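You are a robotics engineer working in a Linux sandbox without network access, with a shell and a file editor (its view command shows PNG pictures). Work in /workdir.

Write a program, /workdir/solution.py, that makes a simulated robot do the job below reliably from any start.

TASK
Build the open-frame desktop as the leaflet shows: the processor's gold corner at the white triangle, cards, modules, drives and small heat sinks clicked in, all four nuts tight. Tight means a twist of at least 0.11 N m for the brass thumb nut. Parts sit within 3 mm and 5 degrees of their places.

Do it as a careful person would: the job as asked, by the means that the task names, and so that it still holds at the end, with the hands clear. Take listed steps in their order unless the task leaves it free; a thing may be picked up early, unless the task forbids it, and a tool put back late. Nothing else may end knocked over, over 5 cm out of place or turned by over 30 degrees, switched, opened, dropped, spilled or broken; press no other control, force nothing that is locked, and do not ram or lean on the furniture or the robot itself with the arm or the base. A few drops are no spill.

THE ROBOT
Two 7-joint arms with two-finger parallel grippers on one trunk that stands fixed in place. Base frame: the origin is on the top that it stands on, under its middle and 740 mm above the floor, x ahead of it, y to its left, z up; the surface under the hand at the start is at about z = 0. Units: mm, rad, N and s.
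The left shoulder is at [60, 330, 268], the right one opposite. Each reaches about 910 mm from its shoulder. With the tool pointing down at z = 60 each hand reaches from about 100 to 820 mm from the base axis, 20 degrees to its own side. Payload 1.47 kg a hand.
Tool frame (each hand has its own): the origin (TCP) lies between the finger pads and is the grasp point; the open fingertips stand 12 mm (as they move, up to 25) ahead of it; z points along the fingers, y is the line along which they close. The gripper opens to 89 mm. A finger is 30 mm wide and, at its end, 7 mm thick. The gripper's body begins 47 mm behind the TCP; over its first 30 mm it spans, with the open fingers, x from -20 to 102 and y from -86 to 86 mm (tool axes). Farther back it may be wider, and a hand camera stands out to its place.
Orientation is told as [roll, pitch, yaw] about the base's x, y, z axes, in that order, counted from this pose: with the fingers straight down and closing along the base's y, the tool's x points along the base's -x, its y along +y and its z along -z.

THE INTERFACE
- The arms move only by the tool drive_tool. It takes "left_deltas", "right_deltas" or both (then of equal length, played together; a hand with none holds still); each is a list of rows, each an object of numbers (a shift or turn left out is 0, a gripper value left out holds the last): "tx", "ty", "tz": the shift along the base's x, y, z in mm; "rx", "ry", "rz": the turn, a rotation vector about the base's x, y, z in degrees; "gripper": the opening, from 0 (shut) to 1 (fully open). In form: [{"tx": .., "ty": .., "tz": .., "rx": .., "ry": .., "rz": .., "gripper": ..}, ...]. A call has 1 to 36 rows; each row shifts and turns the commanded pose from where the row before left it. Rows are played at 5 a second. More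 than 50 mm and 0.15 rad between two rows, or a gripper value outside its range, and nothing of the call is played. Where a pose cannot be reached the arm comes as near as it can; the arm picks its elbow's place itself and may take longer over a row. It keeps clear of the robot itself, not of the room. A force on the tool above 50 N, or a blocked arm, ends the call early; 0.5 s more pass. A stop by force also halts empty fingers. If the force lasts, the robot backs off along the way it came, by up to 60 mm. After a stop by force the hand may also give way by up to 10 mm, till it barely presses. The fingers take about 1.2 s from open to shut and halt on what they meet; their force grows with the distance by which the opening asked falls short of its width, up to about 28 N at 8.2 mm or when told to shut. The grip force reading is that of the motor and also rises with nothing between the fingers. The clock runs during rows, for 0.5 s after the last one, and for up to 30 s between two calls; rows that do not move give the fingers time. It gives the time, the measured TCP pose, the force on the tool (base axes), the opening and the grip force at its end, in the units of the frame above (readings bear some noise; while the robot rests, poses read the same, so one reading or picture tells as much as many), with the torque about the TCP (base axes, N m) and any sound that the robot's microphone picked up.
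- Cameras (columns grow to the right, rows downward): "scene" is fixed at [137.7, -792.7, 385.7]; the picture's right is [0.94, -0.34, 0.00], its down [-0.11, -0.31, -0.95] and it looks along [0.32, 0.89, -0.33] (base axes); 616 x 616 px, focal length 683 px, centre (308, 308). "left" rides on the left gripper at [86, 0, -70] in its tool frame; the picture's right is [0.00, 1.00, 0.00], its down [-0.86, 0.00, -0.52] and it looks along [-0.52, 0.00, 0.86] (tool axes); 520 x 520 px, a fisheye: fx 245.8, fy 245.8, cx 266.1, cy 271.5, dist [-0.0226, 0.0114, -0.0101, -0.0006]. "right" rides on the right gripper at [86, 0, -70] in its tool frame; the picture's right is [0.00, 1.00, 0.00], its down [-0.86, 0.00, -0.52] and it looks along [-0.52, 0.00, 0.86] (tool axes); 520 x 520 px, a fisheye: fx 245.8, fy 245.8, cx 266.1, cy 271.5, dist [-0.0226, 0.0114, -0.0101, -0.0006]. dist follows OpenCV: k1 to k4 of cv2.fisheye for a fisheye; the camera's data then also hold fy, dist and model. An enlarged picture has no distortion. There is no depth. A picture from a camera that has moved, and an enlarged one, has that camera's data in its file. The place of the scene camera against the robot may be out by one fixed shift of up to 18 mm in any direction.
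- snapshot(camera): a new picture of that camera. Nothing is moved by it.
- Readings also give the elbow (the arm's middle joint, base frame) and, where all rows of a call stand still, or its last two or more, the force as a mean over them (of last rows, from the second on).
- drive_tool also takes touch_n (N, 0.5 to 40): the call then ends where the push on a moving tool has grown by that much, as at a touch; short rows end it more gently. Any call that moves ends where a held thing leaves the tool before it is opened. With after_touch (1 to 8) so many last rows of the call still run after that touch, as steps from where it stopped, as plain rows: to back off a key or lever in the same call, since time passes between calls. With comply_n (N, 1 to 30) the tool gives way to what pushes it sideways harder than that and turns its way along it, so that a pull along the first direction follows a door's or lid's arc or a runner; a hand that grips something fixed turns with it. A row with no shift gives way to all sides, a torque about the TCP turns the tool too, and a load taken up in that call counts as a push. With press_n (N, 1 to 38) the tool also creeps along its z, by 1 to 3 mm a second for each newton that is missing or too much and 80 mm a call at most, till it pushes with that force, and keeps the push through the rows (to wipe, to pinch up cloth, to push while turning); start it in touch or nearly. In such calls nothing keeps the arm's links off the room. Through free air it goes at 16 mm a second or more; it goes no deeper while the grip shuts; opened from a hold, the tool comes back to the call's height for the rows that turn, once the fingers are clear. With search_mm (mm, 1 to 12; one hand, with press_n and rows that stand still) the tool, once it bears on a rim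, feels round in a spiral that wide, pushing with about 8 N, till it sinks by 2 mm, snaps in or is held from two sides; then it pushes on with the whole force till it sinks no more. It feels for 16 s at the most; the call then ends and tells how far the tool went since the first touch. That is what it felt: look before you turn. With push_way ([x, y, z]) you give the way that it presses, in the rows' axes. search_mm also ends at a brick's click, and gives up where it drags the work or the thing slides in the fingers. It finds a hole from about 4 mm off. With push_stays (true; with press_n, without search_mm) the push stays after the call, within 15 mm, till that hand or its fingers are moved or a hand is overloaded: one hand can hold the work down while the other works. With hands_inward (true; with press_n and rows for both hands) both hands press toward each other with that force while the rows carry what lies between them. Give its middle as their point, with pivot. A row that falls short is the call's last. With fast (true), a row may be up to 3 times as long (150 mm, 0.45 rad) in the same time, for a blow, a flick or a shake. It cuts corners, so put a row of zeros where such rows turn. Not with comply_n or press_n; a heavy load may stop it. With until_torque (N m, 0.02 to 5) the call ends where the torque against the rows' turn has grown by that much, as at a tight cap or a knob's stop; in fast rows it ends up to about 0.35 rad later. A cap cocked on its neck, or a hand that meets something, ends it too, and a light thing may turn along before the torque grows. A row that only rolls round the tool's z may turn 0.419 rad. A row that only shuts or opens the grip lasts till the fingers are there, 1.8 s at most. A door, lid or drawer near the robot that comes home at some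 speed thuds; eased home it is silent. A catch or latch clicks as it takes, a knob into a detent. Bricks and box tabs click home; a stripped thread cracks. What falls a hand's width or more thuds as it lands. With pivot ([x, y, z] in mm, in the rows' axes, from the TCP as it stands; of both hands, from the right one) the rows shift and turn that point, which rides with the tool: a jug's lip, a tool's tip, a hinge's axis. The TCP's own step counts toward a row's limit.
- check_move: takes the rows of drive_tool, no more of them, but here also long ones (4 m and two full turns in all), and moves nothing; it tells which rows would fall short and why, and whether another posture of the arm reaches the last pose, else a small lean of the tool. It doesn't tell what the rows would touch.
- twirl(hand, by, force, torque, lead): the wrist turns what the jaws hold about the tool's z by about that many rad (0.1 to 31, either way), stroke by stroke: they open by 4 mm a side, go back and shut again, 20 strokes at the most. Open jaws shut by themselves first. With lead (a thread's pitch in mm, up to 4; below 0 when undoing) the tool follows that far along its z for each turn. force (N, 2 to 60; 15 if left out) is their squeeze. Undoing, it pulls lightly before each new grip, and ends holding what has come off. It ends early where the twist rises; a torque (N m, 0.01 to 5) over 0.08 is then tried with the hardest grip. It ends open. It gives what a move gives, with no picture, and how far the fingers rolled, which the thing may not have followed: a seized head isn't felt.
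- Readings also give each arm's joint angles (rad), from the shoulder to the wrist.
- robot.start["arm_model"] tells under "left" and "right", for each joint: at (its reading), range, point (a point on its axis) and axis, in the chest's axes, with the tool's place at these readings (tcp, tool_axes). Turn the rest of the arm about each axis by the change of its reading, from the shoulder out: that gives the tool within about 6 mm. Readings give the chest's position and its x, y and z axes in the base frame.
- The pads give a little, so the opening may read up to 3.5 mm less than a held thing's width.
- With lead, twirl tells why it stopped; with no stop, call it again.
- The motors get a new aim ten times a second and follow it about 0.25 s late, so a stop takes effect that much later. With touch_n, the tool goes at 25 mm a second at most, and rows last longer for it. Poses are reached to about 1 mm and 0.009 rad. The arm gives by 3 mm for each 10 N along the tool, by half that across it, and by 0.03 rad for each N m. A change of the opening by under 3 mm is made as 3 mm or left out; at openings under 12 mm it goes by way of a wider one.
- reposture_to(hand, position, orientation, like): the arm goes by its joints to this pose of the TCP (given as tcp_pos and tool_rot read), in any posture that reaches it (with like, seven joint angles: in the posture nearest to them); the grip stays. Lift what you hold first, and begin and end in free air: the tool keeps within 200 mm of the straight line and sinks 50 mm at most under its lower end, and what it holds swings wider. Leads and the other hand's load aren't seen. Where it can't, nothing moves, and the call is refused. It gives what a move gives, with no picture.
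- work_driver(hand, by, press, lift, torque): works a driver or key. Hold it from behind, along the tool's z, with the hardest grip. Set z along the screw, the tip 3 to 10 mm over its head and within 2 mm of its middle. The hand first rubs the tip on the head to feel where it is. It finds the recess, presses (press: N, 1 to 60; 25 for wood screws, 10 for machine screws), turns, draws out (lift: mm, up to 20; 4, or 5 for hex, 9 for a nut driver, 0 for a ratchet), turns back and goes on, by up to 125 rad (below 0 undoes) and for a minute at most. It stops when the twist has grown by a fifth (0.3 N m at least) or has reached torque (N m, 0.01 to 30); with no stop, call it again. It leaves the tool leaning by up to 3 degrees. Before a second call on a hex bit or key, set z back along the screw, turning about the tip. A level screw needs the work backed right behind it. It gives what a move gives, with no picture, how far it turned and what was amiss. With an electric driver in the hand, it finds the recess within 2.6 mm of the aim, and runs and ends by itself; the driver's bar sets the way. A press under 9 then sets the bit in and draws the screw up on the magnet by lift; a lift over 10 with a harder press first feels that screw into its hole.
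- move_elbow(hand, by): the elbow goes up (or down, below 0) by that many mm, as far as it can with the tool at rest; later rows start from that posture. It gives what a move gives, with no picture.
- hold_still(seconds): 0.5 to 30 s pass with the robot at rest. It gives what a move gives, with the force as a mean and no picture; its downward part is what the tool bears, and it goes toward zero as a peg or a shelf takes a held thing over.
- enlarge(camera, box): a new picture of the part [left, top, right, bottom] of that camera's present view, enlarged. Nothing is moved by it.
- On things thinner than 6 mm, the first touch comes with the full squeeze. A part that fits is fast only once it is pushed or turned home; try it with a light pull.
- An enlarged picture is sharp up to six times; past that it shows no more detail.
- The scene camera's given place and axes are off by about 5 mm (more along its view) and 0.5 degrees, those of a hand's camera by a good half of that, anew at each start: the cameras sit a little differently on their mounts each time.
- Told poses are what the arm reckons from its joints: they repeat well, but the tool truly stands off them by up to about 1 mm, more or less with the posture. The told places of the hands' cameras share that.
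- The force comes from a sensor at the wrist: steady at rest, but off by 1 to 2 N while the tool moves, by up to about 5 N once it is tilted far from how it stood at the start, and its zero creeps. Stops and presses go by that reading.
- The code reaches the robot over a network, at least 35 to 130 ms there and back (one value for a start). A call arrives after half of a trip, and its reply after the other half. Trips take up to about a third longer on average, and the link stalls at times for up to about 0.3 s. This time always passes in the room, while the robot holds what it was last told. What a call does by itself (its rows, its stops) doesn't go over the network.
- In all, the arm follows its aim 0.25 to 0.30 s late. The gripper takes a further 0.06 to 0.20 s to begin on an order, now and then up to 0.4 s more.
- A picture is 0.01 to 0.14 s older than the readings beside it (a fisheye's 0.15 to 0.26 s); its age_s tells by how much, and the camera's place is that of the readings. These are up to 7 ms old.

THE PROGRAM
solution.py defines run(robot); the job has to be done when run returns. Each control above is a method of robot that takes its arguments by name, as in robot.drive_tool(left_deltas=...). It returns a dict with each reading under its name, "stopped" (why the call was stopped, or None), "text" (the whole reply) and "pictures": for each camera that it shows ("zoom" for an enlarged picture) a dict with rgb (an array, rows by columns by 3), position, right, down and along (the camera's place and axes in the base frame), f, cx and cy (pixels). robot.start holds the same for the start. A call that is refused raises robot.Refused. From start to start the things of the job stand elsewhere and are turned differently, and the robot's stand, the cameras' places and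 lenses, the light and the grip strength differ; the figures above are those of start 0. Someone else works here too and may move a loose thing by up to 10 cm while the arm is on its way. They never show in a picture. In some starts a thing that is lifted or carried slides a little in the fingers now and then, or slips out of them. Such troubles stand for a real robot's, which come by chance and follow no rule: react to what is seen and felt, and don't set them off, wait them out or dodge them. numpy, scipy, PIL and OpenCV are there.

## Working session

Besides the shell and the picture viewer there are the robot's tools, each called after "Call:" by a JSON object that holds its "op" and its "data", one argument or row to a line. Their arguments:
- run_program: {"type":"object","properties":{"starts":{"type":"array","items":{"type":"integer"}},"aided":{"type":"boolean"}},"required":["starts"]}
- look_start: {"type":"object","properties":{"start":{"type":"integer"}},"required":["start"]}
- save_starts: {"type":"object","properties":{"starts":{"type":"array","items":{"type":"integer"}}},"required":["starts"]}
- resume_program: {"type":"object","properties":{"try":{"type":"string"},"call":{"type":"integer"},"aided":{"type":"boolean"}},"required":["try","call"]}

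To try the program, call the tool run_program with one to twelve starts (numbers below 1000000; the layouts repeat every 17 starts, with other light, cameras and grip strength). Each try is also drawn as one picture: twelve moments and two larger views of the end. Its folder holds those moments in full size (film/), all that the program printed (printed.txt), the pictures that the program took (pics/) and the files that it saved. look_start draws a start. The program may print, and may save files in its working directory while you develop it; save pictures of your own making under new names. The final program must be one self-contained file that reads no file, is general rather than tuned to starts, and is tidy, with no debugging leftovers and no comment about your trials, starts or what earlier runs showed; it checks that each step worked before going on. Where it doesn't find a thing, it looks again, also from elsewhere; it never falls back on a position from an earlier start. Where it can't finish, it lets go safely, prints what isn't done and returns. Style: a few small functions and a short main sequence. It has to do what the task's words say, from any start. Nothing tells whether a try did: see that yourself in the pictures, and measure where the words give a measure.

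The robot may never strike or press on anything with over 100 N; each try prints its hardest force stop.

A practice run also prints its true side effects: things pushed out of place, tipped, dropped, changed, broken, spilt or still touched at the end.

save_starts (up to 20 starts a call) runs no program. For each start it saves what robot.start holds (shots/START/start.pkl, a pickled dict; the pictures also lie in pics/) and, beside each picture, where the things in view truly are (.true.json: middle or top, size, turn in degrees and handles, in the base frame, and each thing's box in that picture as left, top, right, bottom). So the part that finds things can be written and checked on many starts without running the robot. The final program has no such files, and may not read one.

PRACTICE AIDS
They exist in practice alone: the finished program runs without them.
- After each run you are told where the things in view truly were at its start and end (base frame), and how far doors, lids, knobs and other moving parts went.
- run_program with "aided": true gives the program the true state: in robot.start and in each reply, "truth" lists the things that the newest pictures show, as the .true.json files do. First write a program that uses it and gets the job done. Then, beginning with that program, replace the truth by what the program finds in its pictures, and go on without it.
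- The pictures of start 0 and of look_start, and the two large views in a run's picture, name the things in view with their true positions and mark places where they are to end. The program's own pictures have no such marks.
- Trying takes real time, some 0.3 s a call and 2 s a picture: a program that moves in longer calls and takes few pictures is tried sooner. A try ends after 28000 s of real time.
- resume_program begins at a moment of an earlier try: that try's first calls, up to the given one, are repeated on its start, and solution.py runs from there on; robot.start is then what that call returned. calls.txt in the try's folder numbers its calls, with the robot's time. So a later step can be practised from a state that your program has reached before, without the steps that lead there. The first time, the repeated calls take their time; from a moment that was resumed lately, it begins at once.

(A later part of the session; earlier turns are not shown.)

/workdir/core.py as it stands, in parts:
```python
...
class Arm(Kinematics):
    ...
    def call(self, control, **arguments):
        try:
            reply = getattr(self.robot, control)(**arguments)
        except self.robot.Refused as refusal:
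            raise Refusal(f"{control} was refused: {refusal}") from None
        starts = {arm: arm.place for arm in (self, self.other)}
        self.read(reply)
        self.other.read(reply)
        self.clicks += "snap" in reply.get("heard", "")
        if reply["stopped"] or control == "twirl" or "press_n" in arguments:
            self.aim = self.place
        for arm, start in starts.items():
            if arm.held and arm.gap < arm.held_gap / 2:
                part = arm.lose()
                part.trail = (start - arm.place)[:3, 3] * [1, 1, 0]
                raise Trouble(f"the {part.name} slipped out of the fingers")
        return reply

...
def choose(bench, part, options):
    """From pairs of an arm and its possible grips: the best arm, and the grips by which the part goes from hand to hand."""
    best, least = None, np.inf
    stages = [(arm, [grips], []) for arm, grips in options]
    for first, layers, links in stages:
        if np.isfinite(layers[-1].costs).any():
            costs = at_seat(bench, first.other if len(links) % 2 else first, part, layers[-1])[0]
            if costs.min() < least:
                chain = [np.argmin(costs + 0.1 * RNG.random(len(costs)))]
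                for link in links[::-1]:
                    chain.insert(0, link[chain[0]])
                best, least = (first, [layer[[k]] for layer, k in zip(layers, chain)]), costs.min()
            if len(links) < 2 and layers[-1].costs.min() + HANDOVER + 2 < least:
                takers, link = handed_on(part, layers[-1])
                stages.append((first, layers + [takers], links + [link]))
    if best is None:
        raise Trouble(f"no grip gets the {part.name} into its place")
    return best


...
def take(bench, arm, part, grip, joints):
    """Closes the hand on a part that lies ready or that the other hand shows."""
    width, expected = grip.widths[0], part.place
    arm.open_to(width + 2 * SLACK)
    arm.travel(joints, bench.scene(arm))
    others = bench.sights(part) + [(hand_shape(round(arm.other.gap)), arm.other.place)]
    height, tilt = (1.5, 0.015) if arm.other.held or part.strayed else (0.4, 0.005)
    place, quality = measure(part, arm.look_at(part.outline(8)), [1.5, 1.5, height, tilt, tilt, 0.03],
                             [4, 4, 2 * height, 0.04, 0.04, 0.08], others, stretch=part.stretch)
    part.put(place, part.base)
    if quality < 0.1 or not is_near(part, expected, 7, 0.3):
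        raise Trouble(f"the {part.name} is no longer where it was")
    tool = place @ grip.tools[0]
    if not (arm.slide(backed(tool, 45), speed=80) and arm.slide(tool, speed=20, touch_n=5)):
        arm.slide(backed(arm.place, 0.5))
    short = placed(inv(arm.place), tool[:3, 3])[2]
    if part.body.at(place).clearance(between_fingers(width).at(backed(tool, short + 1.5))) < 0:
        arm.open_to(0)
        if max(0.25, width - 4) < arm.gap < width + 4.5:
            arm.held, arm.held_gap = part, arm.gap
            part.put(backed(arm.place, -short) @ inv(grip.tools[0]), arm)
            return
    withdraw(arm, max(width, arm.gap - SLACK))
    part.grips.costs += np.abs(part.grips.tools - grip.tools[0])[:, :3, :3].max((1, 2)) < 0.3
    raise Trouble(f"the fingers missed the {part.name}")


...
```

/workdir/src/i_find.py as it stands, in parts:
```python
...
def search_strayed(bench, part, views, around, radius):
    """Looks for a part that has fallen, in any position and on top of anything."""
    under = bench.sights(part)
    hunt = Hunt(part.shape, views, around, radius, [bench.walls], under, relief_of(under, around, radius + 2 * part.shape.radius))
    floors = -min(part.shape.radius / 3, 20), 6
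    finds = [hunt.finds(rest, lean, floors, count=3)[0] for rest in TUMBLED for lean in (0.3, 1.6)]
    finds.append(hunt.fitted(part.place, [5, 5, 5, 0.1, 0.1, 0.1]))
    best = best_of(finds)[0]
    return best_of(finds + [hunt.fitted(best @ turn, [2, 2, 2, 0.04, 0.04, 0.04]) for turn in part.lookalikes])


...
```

```bash
cd /workdir && for s in 41 43 45 50; do python3 lg.py 019_start$s -b | sed 's/ into its place//g; s/is no longer where it was/gone/g; s/!TEXT heard[^{]*measured one//g; s/fingers missed/miss/g; s/slipped out/slip/g' | cut -c1-560; done
```

```text
## 019_start41
0 process @90 S22q.39e1 R[30.6] T.54:0.3 h.39:0.8 **hover** {slip} S130q.52e168 S22q.41e166 {no grip gets } S130q.58e104 S22q.52e148 L[30.6] {there is no free way for left arm} S130q.43e2 S22q.61e1 R[30.6] T.37:0.9 {miss} S130q.41e1 S22q.57e1 R[30.6] T.43:1.4 {miss} S130q.42e1 S22q.51e2 L[30.6] T.48:0.4 {miss} S130q.47e177 S22q.30e180 R[37.5,30.6] T.35:2.0 {miss} {RESULT False}
1 chipset @268 S22q.68e1 L[34.0] !R !R !R {it found no way there; nothing moved} S22q.70e1 L[34.0] !R !R !R {it found no way there; nothing moved} S22q.67e1 L[34.0] !R !R !R {it found no way there; nothing moved} S22q.69e1 L[34.0] !R !R !R {it found no way there; nothing moved} S22q.65e1 L[34.0] !R !R !R !R {it found no way there; nothing moved} S22q.65e1 L[34.0] !R !R !R {it found no way there; nothing moved} S22q.72e1 L[34.0] !R !R !R {it found no way there; nothing moved} {RESULT False}
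2 regulat @389 S22q.73e1 L[22.0,56.0] T.69:1.6 h.63:1.2 **carry** <thud> {slip} S265q.62e2 S22q.67e1 L[56.0,16.0] T.58:1.4 h.53:0.3 h.51:0.9 T.34:2.2 h.41:2.0 h.30:1.4 f.20:1.0 h.29:0.3 f.18:0.4 z5.6 z0.0 <snap> z-1.4
3 process @485 S22q.81e1 L[60.0] T.68:1.3 **low** {slip} S130q.77e1 S22q.78e1 L[60.0] T.65:1.3 h.58:0.3 h.63:0.5 f.25:1.1 h.60:0.3 f.24:0.2 z53.1 z-1.0 s.59:1.3
5 thumb n @597 S22q.88 L[17.6] T.63:1.5 h.58:0.6 **carry** {slip} S278q.74 S22q.72 L[17.6,17.6] T.51:1.6 h.44:1.2 h.44:0.2 T.65:0.7 h.61:0.6 h.59:0.2 f.45:2.0 h.61:0.2 f.40:1.5 z12.5 z7.2 ~ z2.2 ST
6 thumb n @701 S22q.85 L[17.6] T.65:1.4 h.59:1.5 h.23:1.8 f.23:2.6 h.21:0.4 f.27:0.7 z11.9 z7.0 z7.1 SF {is not home} S130q.65 S22q.81 R[17.6] T.55:1.8 h.58:0.5 h.56:0.8 f.37:1.5 h.59:0.3 f.38:0.2 z11.9 z8.1 ~ z2.7 z2.6 ST
7 thumb n @806 S22q.89 L[17.6] T.59:1.6 h.61:1.2 **carry** {slip} S262q.71 S22q.39 L[17.6,17.6] T.20:9.8 {gone} S130q.49 S22q.37 L[17.6,17.6] !R !R !R !R {it found no way there; nothing moved} S130q.59 S22q.41 R[17.6,17.6] T.21:1.6 {miss} S130q.56 S22q.35 L[17.6,17.6] T.20:0.5 {miss} S130q.53 S22q.39 L[17.6,17.6] T.18:2.1 {miss} S130q.57 S22q.36 L[17.6,17.6] T.14:2.2 {miss} {RESULT False}
17 teal d @1441 S22q.60e2 R[11.6] T.56:1.6 **lift** {slip} S130q.53e1 S22q.62e2 R[11.6] T.53:1.6 h.47:1.3 h.30:0.7 f.43:0.3 h.29:0.7 f.38:0.7 z23.5 z17.2 ~ z-1.9 z-1.7 <snap> z-3.6
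18 purple @1508 S22q.40e2 R[11.6] T.64:1.1 h.45:0.4 **carry** {slip} S285q.45e3 S22q.44e2 L[69.6,11.6] T.38:1.6 {miss} S130q.48e3 S22q.47e2 {no grip gets } S130q.39e2 S22q.40e2 {no grip gets } S130q.48e145 S22q.18e141 S200q.38e2 S22q.41e2 {no grip gets } S130q.38e2 S22q.40e2 {no grip gets } S130q.43e2 S22q.45e2 {no grip gets } {RESULT False} {SAY The desktop is built.}
## 019_start43
0 process @91 S22q.51e0 R[30.6] T.51:0.3 !105 t220 drild thing left the tool; the commanded pose is no'} {miss} S22q.67e1 R[37.5,37.5,30.6] T.63:0.8 h.38:0.6 h.35:1.4 T.75:1.2 h.33:0.6 !R h.07:0.6 T.47:1.8 h.23:0.6 !R h.34:1.0 f.22:0.1 h.33:0.7 f.16:0.5 z7.2 z0.5 s.39:1.1
2 regulat @237 S22q.62e1 L[22.0,56.0] T.69:1.3 **low** {slip} S130q.52e1 S22q.58e0 L[16.0,56.0] T.64:1.0 h.54:0.4 h.52:0.9 T.42:1.0 h.46:0.9 h.29:1.2 f.24:1.4 h.25:0.1 f.24:0.2 z6.4 z0.2 <snap> z-1.8
5 thumb n @415 S22q.89 R[17.6] T.43:0.4 h.49:0.3 **carry** <thud> {slip} S295q.74 S22q.36 L[17.6,17.6] T.27:8.0 {gone} S130q.54 S22q.37 L[17.6,17.6] T.19:0.7 {miss} S130q.53 S22q.33 L[11.0,17.6] T.25:1.6 {miss} S130q.51 S22q.34 L[17.6,17.6] T.16:0.7 {miss} S130q.51 S22q.41 R[17.6,17.6] T.21:2.6 {miss} S130q.50 S22q.38 L[11.0,17.6] T.40:4.0 {miss} {RESULT False}
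7 thumb n @654 S22q.90 L[17.6] T.63:0.9 **lift** {slip} S130q.60 S22q.66 R[11.0,17.6] T.57:0.3 h.49:0.6 h.54:1.1 T.66:0.6 {miss} h.51:2.8 h.50:0.5 T.42:1.4 {miss} S130q.69 S22q.71 R[11.0,17.6] T.60:1.4 h.51:0.4 h.53:0.2 T.73:1.8 {miss} S130q.57 S22q.63 R[11.0,17.6] T.51:0.2 h.64:3.8 h.70:0.3 T.60:5.5 {miss} S130q.57 S22q.66 L[11.0,17.6] T.57:0.7 h.30:0.5 h.55:2.5 T.61:1.4 h.49:0.8 h.44:0.9 f.33:2.1 h.47:0.3 f.31:0.5 z11.7 {slip} !902 t2237 retool; the commanded pose is now the measured one'} S131q.75 S22q.84 L[17.6] T.62:0.4 h.61:0.9 h.56:0.5 f.18:2.9 h.
8 thumb n @955 S22q.87 R[17.6,17.6,17.6] T.44:0.4 h.61:0.6 **carry** {slip} S317q.59 S22q.63 L[11.0,17.6] T.54:1.1 h.59:4.5 h.45:0.8 T.70:4.7 {miss} h.56:0.4 h.57:1.8 T.92:2.5 {miss} S130q.57 S22q.65 L[11.0,17.6] T.59:0.2 h.52:4.3 h.52:0.7 T.63:5.1 {miss} S130q.60 S22q.57 L[17.6,17.6] T.59:1.1 !1135 t3010 dld thing left the tool; the commanded pose is no'} {miss} S130q.58 S22q.65 L[11.0,17.6] T.56:0.7 h.51:4.9 h.45:0.8 T.79:1.7 h.55:0.7 h.52:1.3 f.20:2.8 h.49:0.2 f.27:6.6 z12.0 z1.7 ST
9 memory  @1214 S22q.27e17 L[6.6] T.37:2.0 h.33:0.6 h.30:0.7 f.32:8.5 h.31:2.9 f.31:0.1 z6.1 z-2.9 z-3.3 PF PF {is not home} S130q.35e1 S22q.29e0 R[6.6] T.41:0.7 h.38:0.4 h.36:0.6 f.38:1.6 h.32:0.3 f.35:0.3 z6.8 z1.1 <snap> z-2.4
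13 coin c @1480 S22q.39e0 R[3.2] T.58:0.5 **low** {slip} S130q.75e191 S22q.54e183 {no grip gets } S130q.61e333 S22q.46e317 {no grip gets } S130q.64e215 S22q.52e218 R[20.0] T.24:3.5 {miss} S130q.66e213 S22q.54e222 {no grip gets } S130q.61e221 S22q.55e215 {no grip gets } S130q.64e216 S22q.53e213 {no grip gets } {RESULT False}
15 graphi @1620 S22q.38e19 L[15.4] T.50:0.7 {sticks} S22q.52e5 L[15.4] T.72:0.4 h.76:0.7 h.73:0.1 f.44:0.5 h.71:0.0 f.34:0.3 z9.0 z-1.0 <snap> PT
14 networ @1684 S22q.19e14 S150q.15e31 S22q.18e15 S600q.22e195 S22q.12e192 L[22.5,10.6] T.20:1.0 {miss} S22q.19e24 S150q.14e6 S22q.64e6 L[52.0,1.6] T.59:0.3 h.41:0.6 **carry** {slip} S130q.66e6 S22q.72e6 L[52.0,1.6] T.41:0.7 {sticks} S130q.69e5 S22q.70e6 L[52.0,1.6] T.40:0.4 {sticks} S130q.69e6 S22q.69e6 L[52.0,1.6] T.39:0.6 {sticks} S130q.69e6 S22q.72e6 L[52.0,1.6] T.23:1.1 {sticks} S130q.69e6 S22q.69e6 L[52.0,1.6] T.47:0.3 {miss} {RESULT False}
18 purple @2024 S22q.54e1 R[11.6] T.63:0.2 h.38:0.7 **carry** {slip} S260q.48e2 S22q.45e2 L[69.6,11.6] T.34:1.9 h.45:0.3 !R !R h.47:0.5 T.29:1.7 h.20:1.6 h.30:0.5 f.45:1.1 h.31:1.0 f.42:0.3 z22.7 z0.3 <snap> z-1.8 {SAY The desktop is built.}
## 019_start45
2 regulat @178 S22q.57e1 L[16.0] T.42:2.4 h.34:1.2 h.31:0.2 f.31:0.9 {slip} !207 t372 reptool; the commanded pose is now the measured one'} S130q.56e1 S22q.56e1 L[56.0,16.0] T.40:0.4 h.33:0.7 h.30:0.9 T.41:2.5 h.32:1.8 h.22:1.8 f.23:2.4 h.30:1.4 f.21:0.2 z5.8 z-0.2 <snap> z-1.4
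3 process @279 S22q.71e1 R[60.0] T.64:0.3 h.52:1.4 **carry** <thud> {slip} S224q.52e26 S22q.48e22 L[26.0,60.0] T.32:2.4 {miss} S130q.37e8 S22q.70e1 R[60.0] T.69:0.6 h.60:0.8 h.67:0.2 f.27:0.5 h.70:0.1 f.23:0.3 z52.7 z-0.7 z-0.8 s.64:0.8
4 cooler  @388 S22q.55e2 L[60.0] T.38:2.7 **low** {slip} S130q.58e2 S22q.57e1 L[60.0] T.37:2.3 h.42:0.8 h.41:0.5 f.25:2.3 h.39:0.1 f.23:0.3 z27.2 z-1.5 s.31:1.3
7 thumb n @541 S22q.87 R[17.6] T.60:0.4 h.57:0.9 **hover** {slip} S130q.63 S22q.31 L[17.6] T.21:1.0 {miss} S130q.59 S22q.39 R[11.0,17.6] T.43:1.6 {miss} S130q.58 S22q.39 R[17.6,17.6] T.25:6.3 {miss} S130q.58 S22q.39 L[17.6,17.6] T.23:7.2 {gone} S130q.60 S22q.30 R[17.6,17.6] T.16:1.0 {miss} S130q.58 S22q.43 R[11.0,17.6] T.43:6.4 {miss} {RESULT False}
8 thumb n @737 S22q.89 L[17.6] T.61:2.4 **lift** {slip} S130q.65 S22q.82 R[17.6] T.66:0.4 h.62:0.5 h.67:1.4 f.30:0.3 h.65:0.5 f.28:0.2 z11.4 z3.2 ST
9 memory  @810 S22q.48e1 L[6.6] T.45:0.6 h.39:0.8 **hover** {slip} S130q.33e13 S22q.35e9 {no grip gets } S130q.30e9 S22q.31e9 {no grip gets } S130q.26e17 S22q.34e21 L[6.6] T.30:2.8 {miss} S130q.35e20 S22q.35e8 {no grip gets } S130q.27e7 S22q.35e8 {no grip gets } S130q.26e7 S22q.57e136 L[6.6] T.07:2.5 {gone} {RESULT False}
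11 power  @990 S22q.41e1 R[52.0] T.38:0.8 **lift** {slip} S130q.33e1 S22q.52e2 R[52.0] T.39:0.3 h.28:0.9 h.34:1.2 f.32:2.4 h.33:0.4 f.24:0.5 z9.6 z7.1 ~ z2.1 % z1.1 <snap> z-0.6
13 coin c @1098 S22q.36e1 R[3.2] T.48:0.5 h.25:1.2 <thud> !TEXT head pae tool; the commanded pose is now the measured one {slip} S133q.60e73 S22q.66e88 R[3.2] !1138 t3089 rtop); the commanded pose is now the measured one'} !take TROUBLE stop); the commanded pose is now the measured one {force on tool passed its limit at 53 N (} S130q.38e135 S22q.94e50 {no grip gets } S130q.66e49 S22q.68e49 {no grip gets } S130q.68e50 S22q.81e124 R[3.2] T.74:2.7 {miss} S130q.60e114 S22q.60e132 {no grip gets } S130q.87e224 S22q.41e221 {no grip gets } {RESULT False}
17 teal d @1428 S22q.29e284 {no grip gets } S22q.11e324 S150q.10e475 S22q.10e498 S600q.76e3 S22q.50e2 L[11.6] T.52:1.4 h.37:0.9 **carry** {slip} S220q.50e4 S22q.46e2 R[69.6,11.6] T.39:0.8 {miss} S130q.45e2 S22q.46e2 R[69.6,11.6] T.28:1.4 {miss} S130q.47e4 S22q.46e3 R[69.6,11.6] T.36:2.1 {sticks} S130q.47e190 S22q.19e131 S200q.45e3 S22q.47e3 R[69.6,11.6] T.35:2.3 {sticks} S130q.45e3 S22q.42e3 R[69.6,11.6] T.37:0.8 {sticks} {RESULT False}
## 019_start50
0 process @90 S22q.51e2 L[30.6] T.58:0.8 {sticks} S22q.52e2 L[30.6] T.57:1.1 h.37:1.7 h.36:0.5 f.28:0.8 h.32:0.4 f.24:0.2 z7.0 z1.8 ~ z1.4 z1.8 % z1.1 z1.3 z1.0 s.44:0.7
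2 regulat @204 S22q.76e1 L[22.0,56.0] T.70:0.8 h.61:0.8 **carry** {slip} S286q.74e3 S22q.72e1 L[56.0,16.0] T.56:0.6 h.49:0.3 h.49:0.6 T.49:2.9 h.42:1.0 !277 t539 reptool; the commanded pose is now the measured one'} {slip} S200q.51e252 S22q.35e260 R[16.0,56.0] T.11:1.3 {miss} S130q.46e152 S22q.25e151 L[16.0] T.10:1.7 {miss} S130q.38e94 S22q.34e106 L[16.0,56.0] T.13:1.0 {miss} S130q.34e97 S22q.29e103 L[56.0,16.0] T.30:1.7 h.23:0.8 h.26:9.2 h.29:0.9 !R h.24:0.7 T.03:2.1 {gone} h.22:0.5 !R h.31:0.6 T.07:1.1 {gone} {RESULT False}
8 thumb n @751 S22q.88 L[17.6] T.57:1.2 {miss} S22q.87 R[17.6] T.49:1.3 h.03:0.9 h.62:0.9 f.36:0.9 h.61:0.1 f.37:0.3 z11.1 z6.5 z7.6 SF {is not home} S130q.59 S22q.33 R[17.6] T.16:3.2 {miss} S130q.54 S22q.39 R[17.6,17.6] T.12:0.9 {miss} S130q.59 S22q.43 R[11.0,17.6] T.25:2.1 {miss} S130q.60 S22q.38 L[17.6,17.6] T.18:3.0 {miss} S130q.62 S22q.39 R[11.0,17.6] T.27:1.5 {miss} {RESULT False}
9 memory  @968 S22q.54e1 L[6.6] T.55:0.4 h.45:1.0 **hover** {slip} S130q.44e1 S22q.49e1 L[6.6] T.42:0.3 h.36:0.8 h.36:0.2 f.37:0.6 h.32:0.3 f.41:0.4 z5.6 z-0.7 <snap> z-1.8
11 power  @1076 S22q.36e2 R[52.0] T.41:0.7 h.32:0.6 **hover** {slip} S130q.61e2 S22q.68e2 L[42.0,52.0] T.54:0.2 h.37:0.4 !R !R !R !R h.38:0.5 T.43:1.5 h.32:0.9 h.30:0.9 f.40:1.4 h.28:0.3 f.32:0.3 z8.9 z5.5 ~ z3.2 % z2.8 % z2.4 <snap> z-0.4
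13 coin c @1210 S22q.43e2 L[3.2] T.56:0.3 **lift** {slip} S130q.68e128 S22q.62e132 {no grip gets } S130q.72e177 S22q.53e178 {no grip gets } S130q.67e177 S22q.58e179 {no grip gets } S130q.65e167 S22q.55e178 {no grip gets } S130q.65e178 S22q.66e227 L[3.2] T.32:1.3 {miss} S130q.52e301 S22q.45e300 {no grip gets } {RESULT False}
14 networ @1353 S22q.73e5 L[10.5,10.6] T.64:0.7 {miss} S22q.74e6 L[10.5] T.72:0.4 {miss} S22q.75e5 L[10.5,10.6] T.64:0.8 {miss} S22q.73e6 L[1.0,10.6] T.52:0.9 {miss} S22q.71e5 L[1.0,1.6] T.69:0.5 {miss} S22q.72e6 L[1.0,1.6] T.53:0.8 {miss} S22q.71e5 L[1.0,10.6] T.70:0.5 {miss} {RESULT False}
15 graphi @1461 S22q.59e6 L[47.7,15.4] T.56:0.5 h.49:0.6 h.49:0.9 T.60:1.2 h.58:0.3 **hover** {slip} S130q.46e6 S22q.43e6 L[52.0,15.4] T.37:0.6 h.41:0.9 h.61:0.8 T.65:2.3 h.67:1.3 h.64:0.8 f.30:1.7 h.64:0.1 f.21:0.2 z9.2 z-0.8 z-0.6 <snap> PT
17 teal d @1628 S22q.45e2 R[11.6] T.57:0.8 h.51:0.4 h.32:1.3 f.37:0.7 h.34:0.4 f.40:0.3 z42.0 ~ z36.4 z36.2 % z8.3 z-4.0 z-4.3 PF PF {is not home} S130q.44e2 S22q.52e2 L[69.6] T.35:0.7 h.35:0.5 h.36:0.3 f.42:1.1 h.31:0.4 f.45:0.4 z23.3 z-0.9 <snap> z-2.3
18 purple @1747 S22q.56e2 R[11.6] T.41:1.1 h.34:1.0 **carry** {slip} S281q.53e5 S22q.50e2 L[11.6,11.6] T.55:0.9 h.57:0.1 h.56:0.4 T.44:2.1 h.30:0.7 h.22:1.0 f.45:1.0 h.17:0.5 f.39:0.2 z22.4 z20.2 ~ z0.3 z0.6 <snap> z-1.1 {SAY The desktop is built.}
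```

```bash
cd /workdir && sed -i 's/return best_of(finds + \[hunt.fitted(best @ turn/return best_of(finds + [hunt.fitted(best @ turn/' src/i_find.py && f(){ python3 lg.py 019_start$1 $2 -v | awk '/HEIGHT feel/&&!s{s=1} s{print} /^screw_down/{exit}' | grep -v HEIGHT | cut -c1-230; }; f 37 6; echo; f 37 7; echo; f 41 6; echo; f 50 8; echo;  f 40 8 | head -12; grep -h -A1 ' twirl ' runs/019_start37/dev.txt | sed -n '1,40p' | grep -o "J \[.*\|TEXT.*" | cut -c1-420 | head -8
```

```text
  609 t1503 drive l 9x{tz: -19.98} {touch_n: 4} -> [430.5,113.7,108.9] F [-0.2,0.3,-0.1] g 17.9 {'stopped': ' touch'}
  610 t1504 drive l 1x{tz: -2.0} {} -> [430.5,113.7,108.9] F [-1.9,1.5,4.4] g 17.9 
  611 t1504 drive l 1x{tx: -0.17,ty: 0.12,tz: -1.0} {} -> [430.5,113.8,108.8] F [-2.9,2.2,6.6] g 17.9 
  612 t1505 drive l 1x{tx: 0.17,ty: -0.02,tz: 2.9} {} -> [430.4,113.9,108.7] F [-0.2,0.4,0.2] g 17.9 
  613 t1535 twirl l  {hand: left,by: 16,lead: 0.7,torque: 0.16} -> [430.4,114.9,110.8] F [0.0,0.2,-0.1] g 0.0 {'stopped': 'the grip shut on nothing','fingers rolled': 4.66,'strokes': 3} J [0.
     TEXT fingers rolled: 4.66 | strokes: 3 | stopped: the grip shut on nothing
  614 t1536 drive l 5x{ty: -1.0,tz: -0.3,rx: 0.52,ry: 1.63,rz: 33.47} {} -> [430.2,113.5,111.1] F [0.2,0.4,0.0] g 0.0 
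  615 t1538 twirl l  {hand: left,by: 16,lead: 0.7,torque: 0.16} -> [430.1,113.5,111.1] F [-0.1,0.3,0.0] g 0.0 {'stopped': 'the jaws are shut,and hold nothing'} J [0.53,0.04,-0.02,2.36,0.06
     TEXT fingers rolled: 0.0 | strokes: 0 | stopped: the jaws are shut,and hold nothing
  616 t1539 drive l 1x{tx: 0.3,ty: 0.4,tz: -0.3,rx: 0.11,ry: 0.2,rz: -0.12} {} -> [430.5,113.7,111.1] F [-1.3,-1.5,2.4] g 0.0 
  617 t1541 twirl l  {hand: left,by: 16,lead: 0.7,torque: 0.16} -> [429.6,114.2,110.9] F [0.0,0.2,0.4] g 0.0 {'stopped': 'the jaws are shut,and hold nothing'} J [0.53,0.05,-0.02,2.35,0.06,
     TEXT fingers rolled: 0.0 | strokes: 0 | stopped: the jaws are shut,and hold nothing
  618 t1542 drive l 1x{tx: 0.8,ty: -0.3,tz: -0.3,rx: -0.14,ry: -0.25,rz: -0.1} {} -> [430.6,113.7,110.9] F [-0.3,-0.2,0.1] g 0.0 
  619 t1544 twirl l  {hand: left,by: 16,lead: 0.7,torque: 0.16} -> [430.7,113.7,110.9] F [-0.2,-0.1,-0.1] g 0.0 {'stopped': 'the jaws are shut,and hold nothing'} J [0.53,0.05,-0.02,2.35,0.
     TEXT fingers rolled: 0.0 | strokes: 0 | stopped: the jaws are shut,and hold nothing
  620 t1545 drive l 1x{tx: -0.3,ty: 0.2,tz: -0.3,rx: -0.1,ry: 0.06,rz: 0.23} {} -> [430.9,113.6,110.8] F [-0.7,0.2,2.2] g 0.0 
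  621 t1547 twirl l  {hand: left,by: 16,lead: 0.7,torque: 0.16} -> [430.2,114.0,111.0] F [-0.2,-0.2,0.4] g 0.0 {'stopped': 'the jaws are shut,and hold nothing'} J [0.53,0.04,-0.02,2.35,0.0
     TEXT fingers rolled: 0.0 | strokes: 0 | stopped: the jaws are shut,and hold nothing
  622 t1548 drive l 1x{tx: 0.2,ty: -0.1,tz: -0.3,rx: -0.1,ry: 0.06,rz: 0.23} {} -> [431.0,113.6,111.2] F [-0.2,-0.3,0.1] g 0.0 
  623 t1550 twirl l  {hand: left,by: 16,lead: 0.7,torque: 0.16} -> [431.0,113.6,111.2] F [0.1,-0.1,0.1] g 0.0 {'stopped': 'the jaws are shut,and hold nothing'} J [0.52,0.05,-0.02,2.35,0.07
     TEXT fingers rolled: 0.0 | strokes: 0 | stopped: the jaws are shut,and hold nothing
  624 t1551 drive l 1x{tx: -0.6,ty: 0.3,tz: -0.3,rx: 0.35,ry: -0.2,rz: -0.29} {} -> [430.7,113.7,111.2] F [1.2,0.0,1.8] g 0.0 
screw_down SCREWED False from 5.5 (59.8s)

  834 t2122 drive l 9x{tz: -20.04} {touch_n: 4} -> [380.7,64.7,104.8] F [0.5,0.4,0.6] g 17.9 {'stopped': ' touch'}
  835 t2123 drive l 1x{tz: -2.0} {} -> [380.9,64.6,104.6] F [-0.6,1.2,4.1] g 17.9 
  836 t2124 drive l 1x{tx: -0.25,ty: 0.15,tz: -1.4} {} -> [381.3,64.5,104.6] F [-1.1,1.6,6.3] g 17.9 
  837 t2124 drive l 1x{tx: 0.85,ty: -0.35,tz: 3.2,rx: 0.03,ry: 0.05} {} -> [381.2,64.5,104.9] F [0.5,0.2,0.8] g 17.9 
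  838 t2145 twirl l  {hand: left,by: 16,lead: 0.7,torque: 0.16} -> [381.4,65.9,104.0] F [0.7,0.7,0.7] g 0.0 {'stopped': 'the grip shut on nothing','fingers rolled': 4.363,'strokes': 2} J [0.6
     TEXT fingers rolled: 4.363 | strokes: 2 | stopped: the grip shut on nothing
  839 t2148 drive l 11x{tx: -0.2,ty: -1.4,tz: -0.3,rx: 1.51,ry: 1.8,rz: 70.36} {} -> [381.5,64.5,103.7] F [0.9,0.6,-0.3] g 0.0 
  840 t2150 twirl l  {hand: left,by: 16,lead: 0.7,torque: 0.16} -> [381.4,64.6,103.7] F [0.6,0.5,-0.3] g 0.0 {'stopped': 'the jaws are shut,and hold nothing'} J [0.6,0.02,0.08,2.41,0.06,0
     TEXT fingers rolled: 0.0 | strokes: 0 | stopped: the jaws are shut,and hold nothing
  841 t2151 drive l 1x{tx: -0.2,ty: -0.1,tz: -0.3,rx: 0.12,ry: -0.13,rz: -0.11} {} -> [381.3,64.4,103.7] F [0.5,0.4,-0.4] g 0.0 
  842 t2153 twirl l  {hand: left,by: 16,lead: 0.7,torque: 0.16} -> [381.4,64.5,103.7] F [0.4,0.4,-0.4] g 0.0 {'stopped': 'the jaws are shut,and hold nothing'} J [0.6,0.02,0.08,2.41,0.04,0
     TEXT fingers rolled: 0.0 | strokes: 0 | stopped: the jaws are shut,and hold nothing
  843 t2154 drive l 1x{tx: -0.2,tz: -0.3,rx: -0.28,ry: 0.09,rz: -0.11} {} -> [381.5,64.7,103.6] F [0.3,0.3,-0.1] g 0.0 
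  844 t2156 twirl l  {hand: left,by: 16,lead: 0.7,torque: 0.16} -> [381.4,64.6,103.7] F [0.3,0.6,-0.1] g 0.0 {'stopped': 'the jaws are shut,and hold nothing'} J [0.6,0.02,0.08,2.41,0.06,0
     TEXT fingers rolled: 0.0 | strokes: 0 | stopped: the jaws are shut,and hold nothing
  845 t2156 drive l 1x{tx: -0.2,ty: -0.1,tz: -0.3,rx: 0.2,ry: -0.11,rz: 0.4} {} -> [381.4,65.0,102.6] F [0.6,0.3,-0.2] g 0.0 
  846 t2159 twirl l  {hand: left,by: 16,lead: 0.7,torque: 0.16} -> [381.4,65.0,102.8] F [0.7,0.3,-0.1] g 0.0 {'stopped': 'the jaws are shut,and hold nothing'} J [0.6,0.02,0.08,2.41,0.06,0
     TEXT fingers rolled: 0.0 | strokes: 0 | stopped: the jaws are shut,and hold nothing
  847 t2160 drive l 1x{tx: -0.2,ty: -0.5,tz: -0.3,rx: 0.18,ry: -0.03,rz: -0.12} {} -> [380.9,63.8,102.7] F [0.7,0.7,-0.3] g 0.0 
  848 t2162 twirl l  {hand: left,by: 16,lead: 0.7,torque: 0.16} -> [381.0,63.9,102.7] F [0.5,0.8,-0.2] g 0.0 {'stopped': 'the jaws are shut,and hold nothing'} J [0.6,0.02,0.08,2.41,0.04,0
     TEXT fingers rolled: 0.0 | strokes: 0 | stopped: the jaws are shut,and hold nothing
  849 t2162 drive l 1x{tx: 0.2,ty: 0.6,tz: -0.3,rx: -0.22,ry: 0.19,rz: -0.12} {} -> [380.7,65.2,102.6] F [0.6,0.5,-0.4] g 0.0 
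screw_down SCREWED False from 2.3 (36.5s)

  733 t1872 drive l 9x{tz: -19.88} {touch_n: 4} -> [376.8,153.9,109.1] F [-0.3,0.7,0.8] g 18.0 {'stopped': ' touch'}
  734 t1872 drive l 1x{tz: -2.0} {} -> [377.0,153.6,109.2] F [0.2,3.8,4.7] g 18.0 
  735 t1873 drive l 1x{tx: -0.09,ty: 0.52,tz: -1.24} {} -> [377.0,153.8,109.1] F [-1.0,2.3,6.7] g 18.0 
  736 t1874 drive l 1x{tx: 0.29,ty: -0.62,tz: 3.24,rx: 0.03,ry: -0.2,rz: 0.01} {} -> [377.0,153.6,109.2] F [0.1,2.8,1.4] g 18.0 
  737 t1896 twirl l  {hand: left,by: 16,lead: 0.7,torque: 0.16} -> [378.4,151.9,110.8] F [-0.3,-0.1,0.4] g 0.0 {'stopped': 'the grip shut on nothing','fingers rolled': 4.363,'strokes': 2} J [
     TEXT fingers rolled: 4.363 | strokes: 2 | stopped: the grip shut on nothing
  738 t1898 drive l 11x{tx: -1.4,ty: 1.7,tz: -0.3,rx: 1.08,ry: 2.74,rz: 69.97} {} -> [377.4,154.0,110.8] F [-0.7,-0.2,0.4] g 0.0 
  739 t1900 twirl l  {hand: left,by: 16,lead: 0.7,torque: 0.16} -> [377.4,154.2,110.8] F [-0.5,-0.3,0.2] g 0.0 {'stopped': 'the jaws are shut,and hold nothing'} J [0.36,-0.16,0.13,2.59,0.0
     TEXT fingers rolled: 0.0 | strokes: 0 | stopped: the jaws are shut,and hold nothing
  740 t1901 drive l 1x{tx: -0.4,ty: -0.6,tz: -0.3,rx: 0.1,ry: 0.21,rz: 0.05} {} -> [376.7,154.1,110.8] F [-0.5,-0.3,0.7] g 0.0 
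  741 t1904 twirl l  {hand: left,by: 16,lead: 0.7,torque: 0.16} -> [376.7,154.1,110.8] F [-0.3,-0.3,0.5] g 0.0 {'stopped': 'the jaws are shut,and hold nothing'} J [0.36,-0.16,0.13,2.58,0.0
     TEXT fingers rolled: 0.0 | strokes: 0 | stopped: the jaws are shut,and hold nothing
  742 t1905 drive l 1x{tx: 0.3,ty: -0.5,tz: -0.3,rx: -0.02,ry: -0.31,rz: -0.05} {} -> [377.7,153.0,110.6] F [-0.5,0.7,2.8] g 0.0 
  743 t1907 twirl l  {hand: left,by: 16,lead: 0.7,torque: 0.16} -> [376.8,153.5,110.7] F [-0.6,-0.1,0.7] g 0.0 {'stopped': 'the jaws are shut,and hold nothing'} J [0.36,-0.16,0.13,2.59,0.0
     TEXT fingers rolled: 0.0 | strokes: 0 | stopped: the jaws are shut,and hold nothing
  744 t1908 drive l 1x{tx: 0.2,ty: 0.1,tz: -0.3,rx: 0.1,ry: 0.21,rz: 0.05} {} -> [376.8,153.4,110.7] F [-0.6,-0.3,0.8] g 0.0 
  745 t1910 twirl l  {hand: left,by: 16,lead: 0.7,torque: 0.16} -> [376.8,153.4,110.7] F [-0.5,-0.1,0.8] g 0.0 {'stopped': 'the jaws are shut,and hold nothing'} J [0.36,-0.16,0.13,2.59,0.0
     TEXT fingers rolled: 0.0 | strokes: 0 | stopped: the jaws are shut,and hold nothing
  746 t1911 drive l 1x{tx: 0.2,ty: 0.2,tz: -0.3,rx: 0.1,ry: 0.21,rz: 0.05} {} -> [377.7,152.8,110.8] F [-1.8,-0.4,3.3] g 0.0 
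  747 t1913 twirl l  {hand: left,by: 16,lead: 0.7,torque: 0.16} -> [377.9,154.0,110.7] F [-0.5,0.0,0.5] g 0.0 {'stopped': 'the jaws are shut,and hold nothing'} J [0.36,-0.16,0.13,2.58,0.08
     TEXT fingers rolled: 0.0 | strokes: 0 | stopped: the jaws are shut,and hold nothing
  748 t1914 drive l 1x{tx: -0.9,ty: -0.4,tz: -0.3,ry: -0.26,rz: -0.05} {} -> [376.6,152.9,110.7] F [-0.8,0.1,0.6] g 0.0 
screw_down SCREWED False from 7.1 (48.2s)

  799 t2075 drive r 8x{tz: -19.06} {touch_n: 4} -> [450.9,115.3,112.0] F [0.3,-1.5,0.6] g 17.2 {'stopped': ' touch'}
  800 t2076 drive r 1x{tz: -2.0} {} -> [450.8,115.8,113.0] F [-1.3,-1.7,4.7] g 17.2 
  801 t2076 drive r 1x{tx: -0.09,ty: -0.37,tz: -1.16} {} -> [450.9,115.9,113.0] F [-2.0,-2.3,6.2] g 17.2 
  802 t2077 drive r 1x{tx: 0.09,ty: 0.97,tz: 4.16,rx: 0.14,ry: 0.25,rz: 0.11} {} -> [450.9,116.0,113.1] F [-0.5,-1.7,2.7] g 17.2 
  803 t2098 twirl r  {hand: right,by: 16,lead: 0.7,torque: 0.16} -> [451.9,116.9,106.0] F [-0.2,-0.9,0.6] g 0.0 {'stopped': 'the grip shut on nothing','fingers rolled': 4.887,'strokes': 2} J 
     TEXT hardest press of base,trunk or arm so far: 54 N | stops so far: 4 | fingers rolled: 4.887 | strokes: 2 | stopped: the grip shut on nothing
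  804 t2102 drive r 15x{tx: -1.0,ty: -0.9,tz: -0.3,rx: -1.88,ry: 2.46,rz: 100.44} {} -> [450.5,115.5,105.9] F [0.0,-1.2,0.4] g 0.0 
  805 t2104 twirl r  {hand: right,by: 16,lead: 0.7,torque: 0.16} -> [450.6,115.2,105.7] F [0.0,-0.9,0.3] g 0.0 {'stopped': 'the jaws are shut,and hold nothing'} J [0.67,0.55,0.23,1.66,-0.1
     TEXT hardest press of base,trunk or arm so far: 54 N | stops so far: 4 | fingers rolled: 0.0 | strokes: 0 | stopped: the jaws are shut,and hold nothing
  806 t2105 drive r 1x{tx: 0.3,ty: 0.8,tz: -0.3,rz: 0.06} {} -> [450.4,116.2,105.6] F [0.0,-0.9,0.4] g 0.0 
  807 t2107 twirl r  {hand: right,by: 16,lead: 0.7,torque: 0.16} -> [450.4,116.2,105.6] F [-0.1,-1.1,0.4] g 0.0 {'stopped': 'the jaws are shut,and hold nothing'} J [0.67,0.56,0.23,1.65,-0.
     TEXT hardest press of base,trunk or arm so far: 54 N | stops so far: 4 | fingers rolled: 0.0 | strokes: 0 | stopped: the jaws are shut,and hold nothing
  808 t2108 drive r 1x{tx: 0.5,ty: -0.2,tz: -0.3,rz: 0.06} {} -> [451.7,115.3,104.4] F [0.0,-1.0,0.6] g 0.0 
  809 t2110 twirl r  {hand: right,by: 16,lead: 0.7,torque: 0.16} -> [451.6,115.4,104.6] F [0.0,-0.9,0.5] g 0.0 {'stopped': 'the jaws are shut,and hold nothing'} J [0.66,0.56,0.23,1.65,-0.1
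     TEXT hardest press of base,trunk or arm so far: 54 N | stops so far: 4 | fingers rolled: 0.0 | strokes: 0 | stopped: the jaws are shut,and hold nothing
  810 t2110 drive r 1x{tx: -0.7,ty: 0.6,tz: -0.3,rz: 0.06} {} -> [450.4,116.3,104.5] F [0.1,-1.1,0.5] g 0.0 
  811 t2113 twirl r  {hand: right,by: 16,lead: 0.7,torque: 0.16} -> [450.4,116.3,104.6] F [0.1,-1.0,0.4] g 0.0 {'stopped': 'the jaws are shut,and hold nothing'} J [0.67,0.56,0.24,1.65,-0.1
     TEXT hardest press of base,trunk or arm so far: 54 N | stops so far: 4 | fingers rolled: 0.0 | strokes: 0 | stopped: the jaws are shut,and hold nothing
  812 t2113 drive r 1x{tx: 0.5,ty: -0.3,tz: -0.3,rz: -0.46} {} -> [450.5,116.3,104.5] F [0.1,-1.0,0.4] g 0.0 
  813 t2115 twirl r  {hand: right,by: 16,lead: 0.7,torque: 0.16} -> [450.5,116.3,104.5] F [0.0,-0.9,0.4] g 0.0 {'stopped': 'the jaws are shut,and hold nothing'} J [0.67,0.56,0.23,1.65,-0.1
     TEXT hardest press of base,trunk or arm so far: 54 N | stops so far: 4 | fingers rolled: 0.0 | strokes: 0 | stopped: the jaws are shut,and hold nothing
  814 t2116 drive r 1x{tx: 0.4,ty: -0.3,tz: -0.3,rx: 0.03,ry: 0.05,rz: 0.11} {} -> [451.8,115.6,104.4] F [-0.1,-0.9,0.4] g 0.0 
screw_down SCREWED False from 7.6 (26.1s)

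  599 t1546 drive l 8x{tz: -19.14} {touch_n: 4} -> [416.6,115.8,105.6] F [0.0,0.0,0.4] g 17.7 {'stopped': ' touch'}
  600 t1547 drive l 1x{tz: -2.0} {} -> [416.8,116.0,105.5] F [-2.5,1.0,4.9] g 17.7 
  601 t1548 drive l 1x{tx: -0.39,ty: -0.04,tz: -1.0} {} -> [416.8,116.0,105.5] F [-3.4,1.7,7.1] g 17.7 
  602 t1549 drive l 1x{tx: 0.59,ty: 0.24,tz: 2.9,rx: -0.65,ry: 0.36,rz: -0.52} {} -> [416.9,116.3,105.5] F [-0.5,0.1,0.4] g 17.7 
  603 t1600 twirl l  {hand: left,by: 16,lead: 0.7,torque: 0.16} -> [416.4,115.8,102.7] F [0.0,0.1,0.0] g 27.5 {'fingers rolled': 16.005,'strokes': 6} J [0.32,0.04,0.2,2.39,0.07,0.74,-1.9
     TEXT head pan,tilt: [0.199,1.105] | hardest press of base,trunk or arm so far: 75 N | stops so far: 10 | fingers rolled: 16.005 | strokes: 6
  604 t1606 drive l 24x{tx: 0.5,ty: 0.5,tz: -0.3,rx: -6.33,ry: -6.26,rz: -163.07} {} -> [414.7,112.6,105.7] F [-0.4,-0.2,-0.2] g 27.5 {'stopped': ' the arm was blocked; the commanded pose is 
  605 t1683 twirl l  {hand: left,by: 16,lead: 0.7,torque: 0.16} -> [417.5,116.1,104.5] F [-0.5,-0.3,0.1] g 26.7 {'fingers rolled': 14.975,'strokes': 7} J [-0.99,0.8,1.59,2.35,-0.91,1.03,
     TEXT the left upper arm leant on something,up to 14 N | head pan,tilt: [0.199,1.105] | hardest press of base,trunk or arm so far: 75 N | stops so far: 11 | fingers rolled: 14.975 | strokes: 7
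  606 t1686 drive l 18x{tx: -0.6,ty: 0.2,tz: -0.3,rx: -2.68,ry: -5.68,rz: -119.9} {} -> [416.8,116.7,105.0] F [-0.3,-0.1,0.1] g 26.7 {'stopped': ' the arm was blocked; the commanded pose is n
  607 t1710 twirl l  {hand: left,by: 16,lead: 0.7,torque: 0.16} -> [417.3,117.6,108.0] F [-0.6,0.1,-0.1] g 26.7 {'stopped': 'it turns too hard,or the strokes slip,at about 0.14 N','fingers r
     TEXT head pan,tilt: [0.199,1.105] | hardest press of base,trunk or arm so far: 75 N | stops so far: 12 | fingers rolled: 1.518 | strokes: 3 | stopped: it turns too hard,or the strokes slip,a
J [1.08, 0.4, -0.13, 1.9, 0.01, 0.84, 1.74] E [142.0, -191.0, 518.0]
TEXT fingers rolled: 16.005 | strokes: 6
J [1.67, 0.54, -0.8, 1.89, 0.46, 0.9, 3.06] E [80.0, -145.0, 500.0]
TEXT fingers rolled: 15.359 | strokes: 6
J [1.44, 0.45, -0.53, 1.9, 0.26, 0.85, 0.96] E [109.0, -166.0, 511.0]
TEXT fingers rolled: 7.313 | strokes: 5 | stopped: the twist at the wrist rose to the torque asked for
J [0.52, 0.04, -0.01, 2.36, 0.05, 0.74, 0.95] E [116.0, 298.0, 559.0]
TEXT fingers rolled: 4.66 | strokes: 3 | stopped: the grip shut on nothing
```

```bash
cd /workdir && cat ov.py pc.py | head -40; S=300 python3 ov.py 5 019_start37:6:0,1,2,3,4 019_start41:6:0,1,2,3,4 019_start50:8:1,2,3,4,5 019_start37:5:0,1,2,3,4
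```

```text
"""ov.py COLS run:part:who[:k] ... or run:n,n ; SIZE env"""
import sys,glob,cv2,re,os
from util import *
ims=[]; S=int(os.environ.get('S',390))
for a in sys.argv[2:]:
    run,*rest=a.split(':')
    if len(rest)==1: ns=rest[0].split(',')
    else:
        t=[x for x in open(f'runs/{run}/dev.txt').read().split('=====')[1:] if x.split()[0]==rest[0]][0]; al=re.findall(r'fit (\w+) #(\d+)',t)
        ns=[al[int(k)][1] for k in rest[1].split(',')]
    for n in ns:
        f=glob.glob(f'runs/{run}/ov/{int(n):04d}_*.jpg')[0]; im=cv2.resize(cv2.imread(f)[:,:,::-1],(S,S),interpolation=cv2.INTER_AREA); cv2.putText(im,run.split('_')[1][5:]+' '+f.split('/')[-1][:-4],(3,14),0,.5,(255,255,0)); ims.append(im)
save('v/a.png',tile(ims,int(sys.argv[1])))
"""pc.py RUN COLS SIZE call... : the first picture taken at or after each call"""
import sys,glob,os
from util import *
run=sys.argv[1]; fs=sorted(glob.glob(f'runs/{run}/pics/*zoom*.png'),key=lambda f:int(os.path.basename(f).split('_')[0]))
calls=[int(l.split()[0].strip(':.')) for l in open(f'runs/{run}/calls.txt') if 'enlarge' in l]; S=int(sys.argv[3]); ims=[]
print(len(fs),len(calls))
for a in sys.argv[4:]:
    a,_,n=a.partition('+'); k=min(i for i,c in enumerate(calls) if c>=int(a))
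    for j in range(k,k+int(n or 1)): im=cv2.resize(load(fs[j])['rgb'],(S,S),interpolation=cv2.INTER_AREA); cv2.putText(im,str(calls[j]),(3,14),0,.5,(255,255,0)); ims.append(im)
save('v/a.png',tile(ims,int(sys.argv[2])))
```

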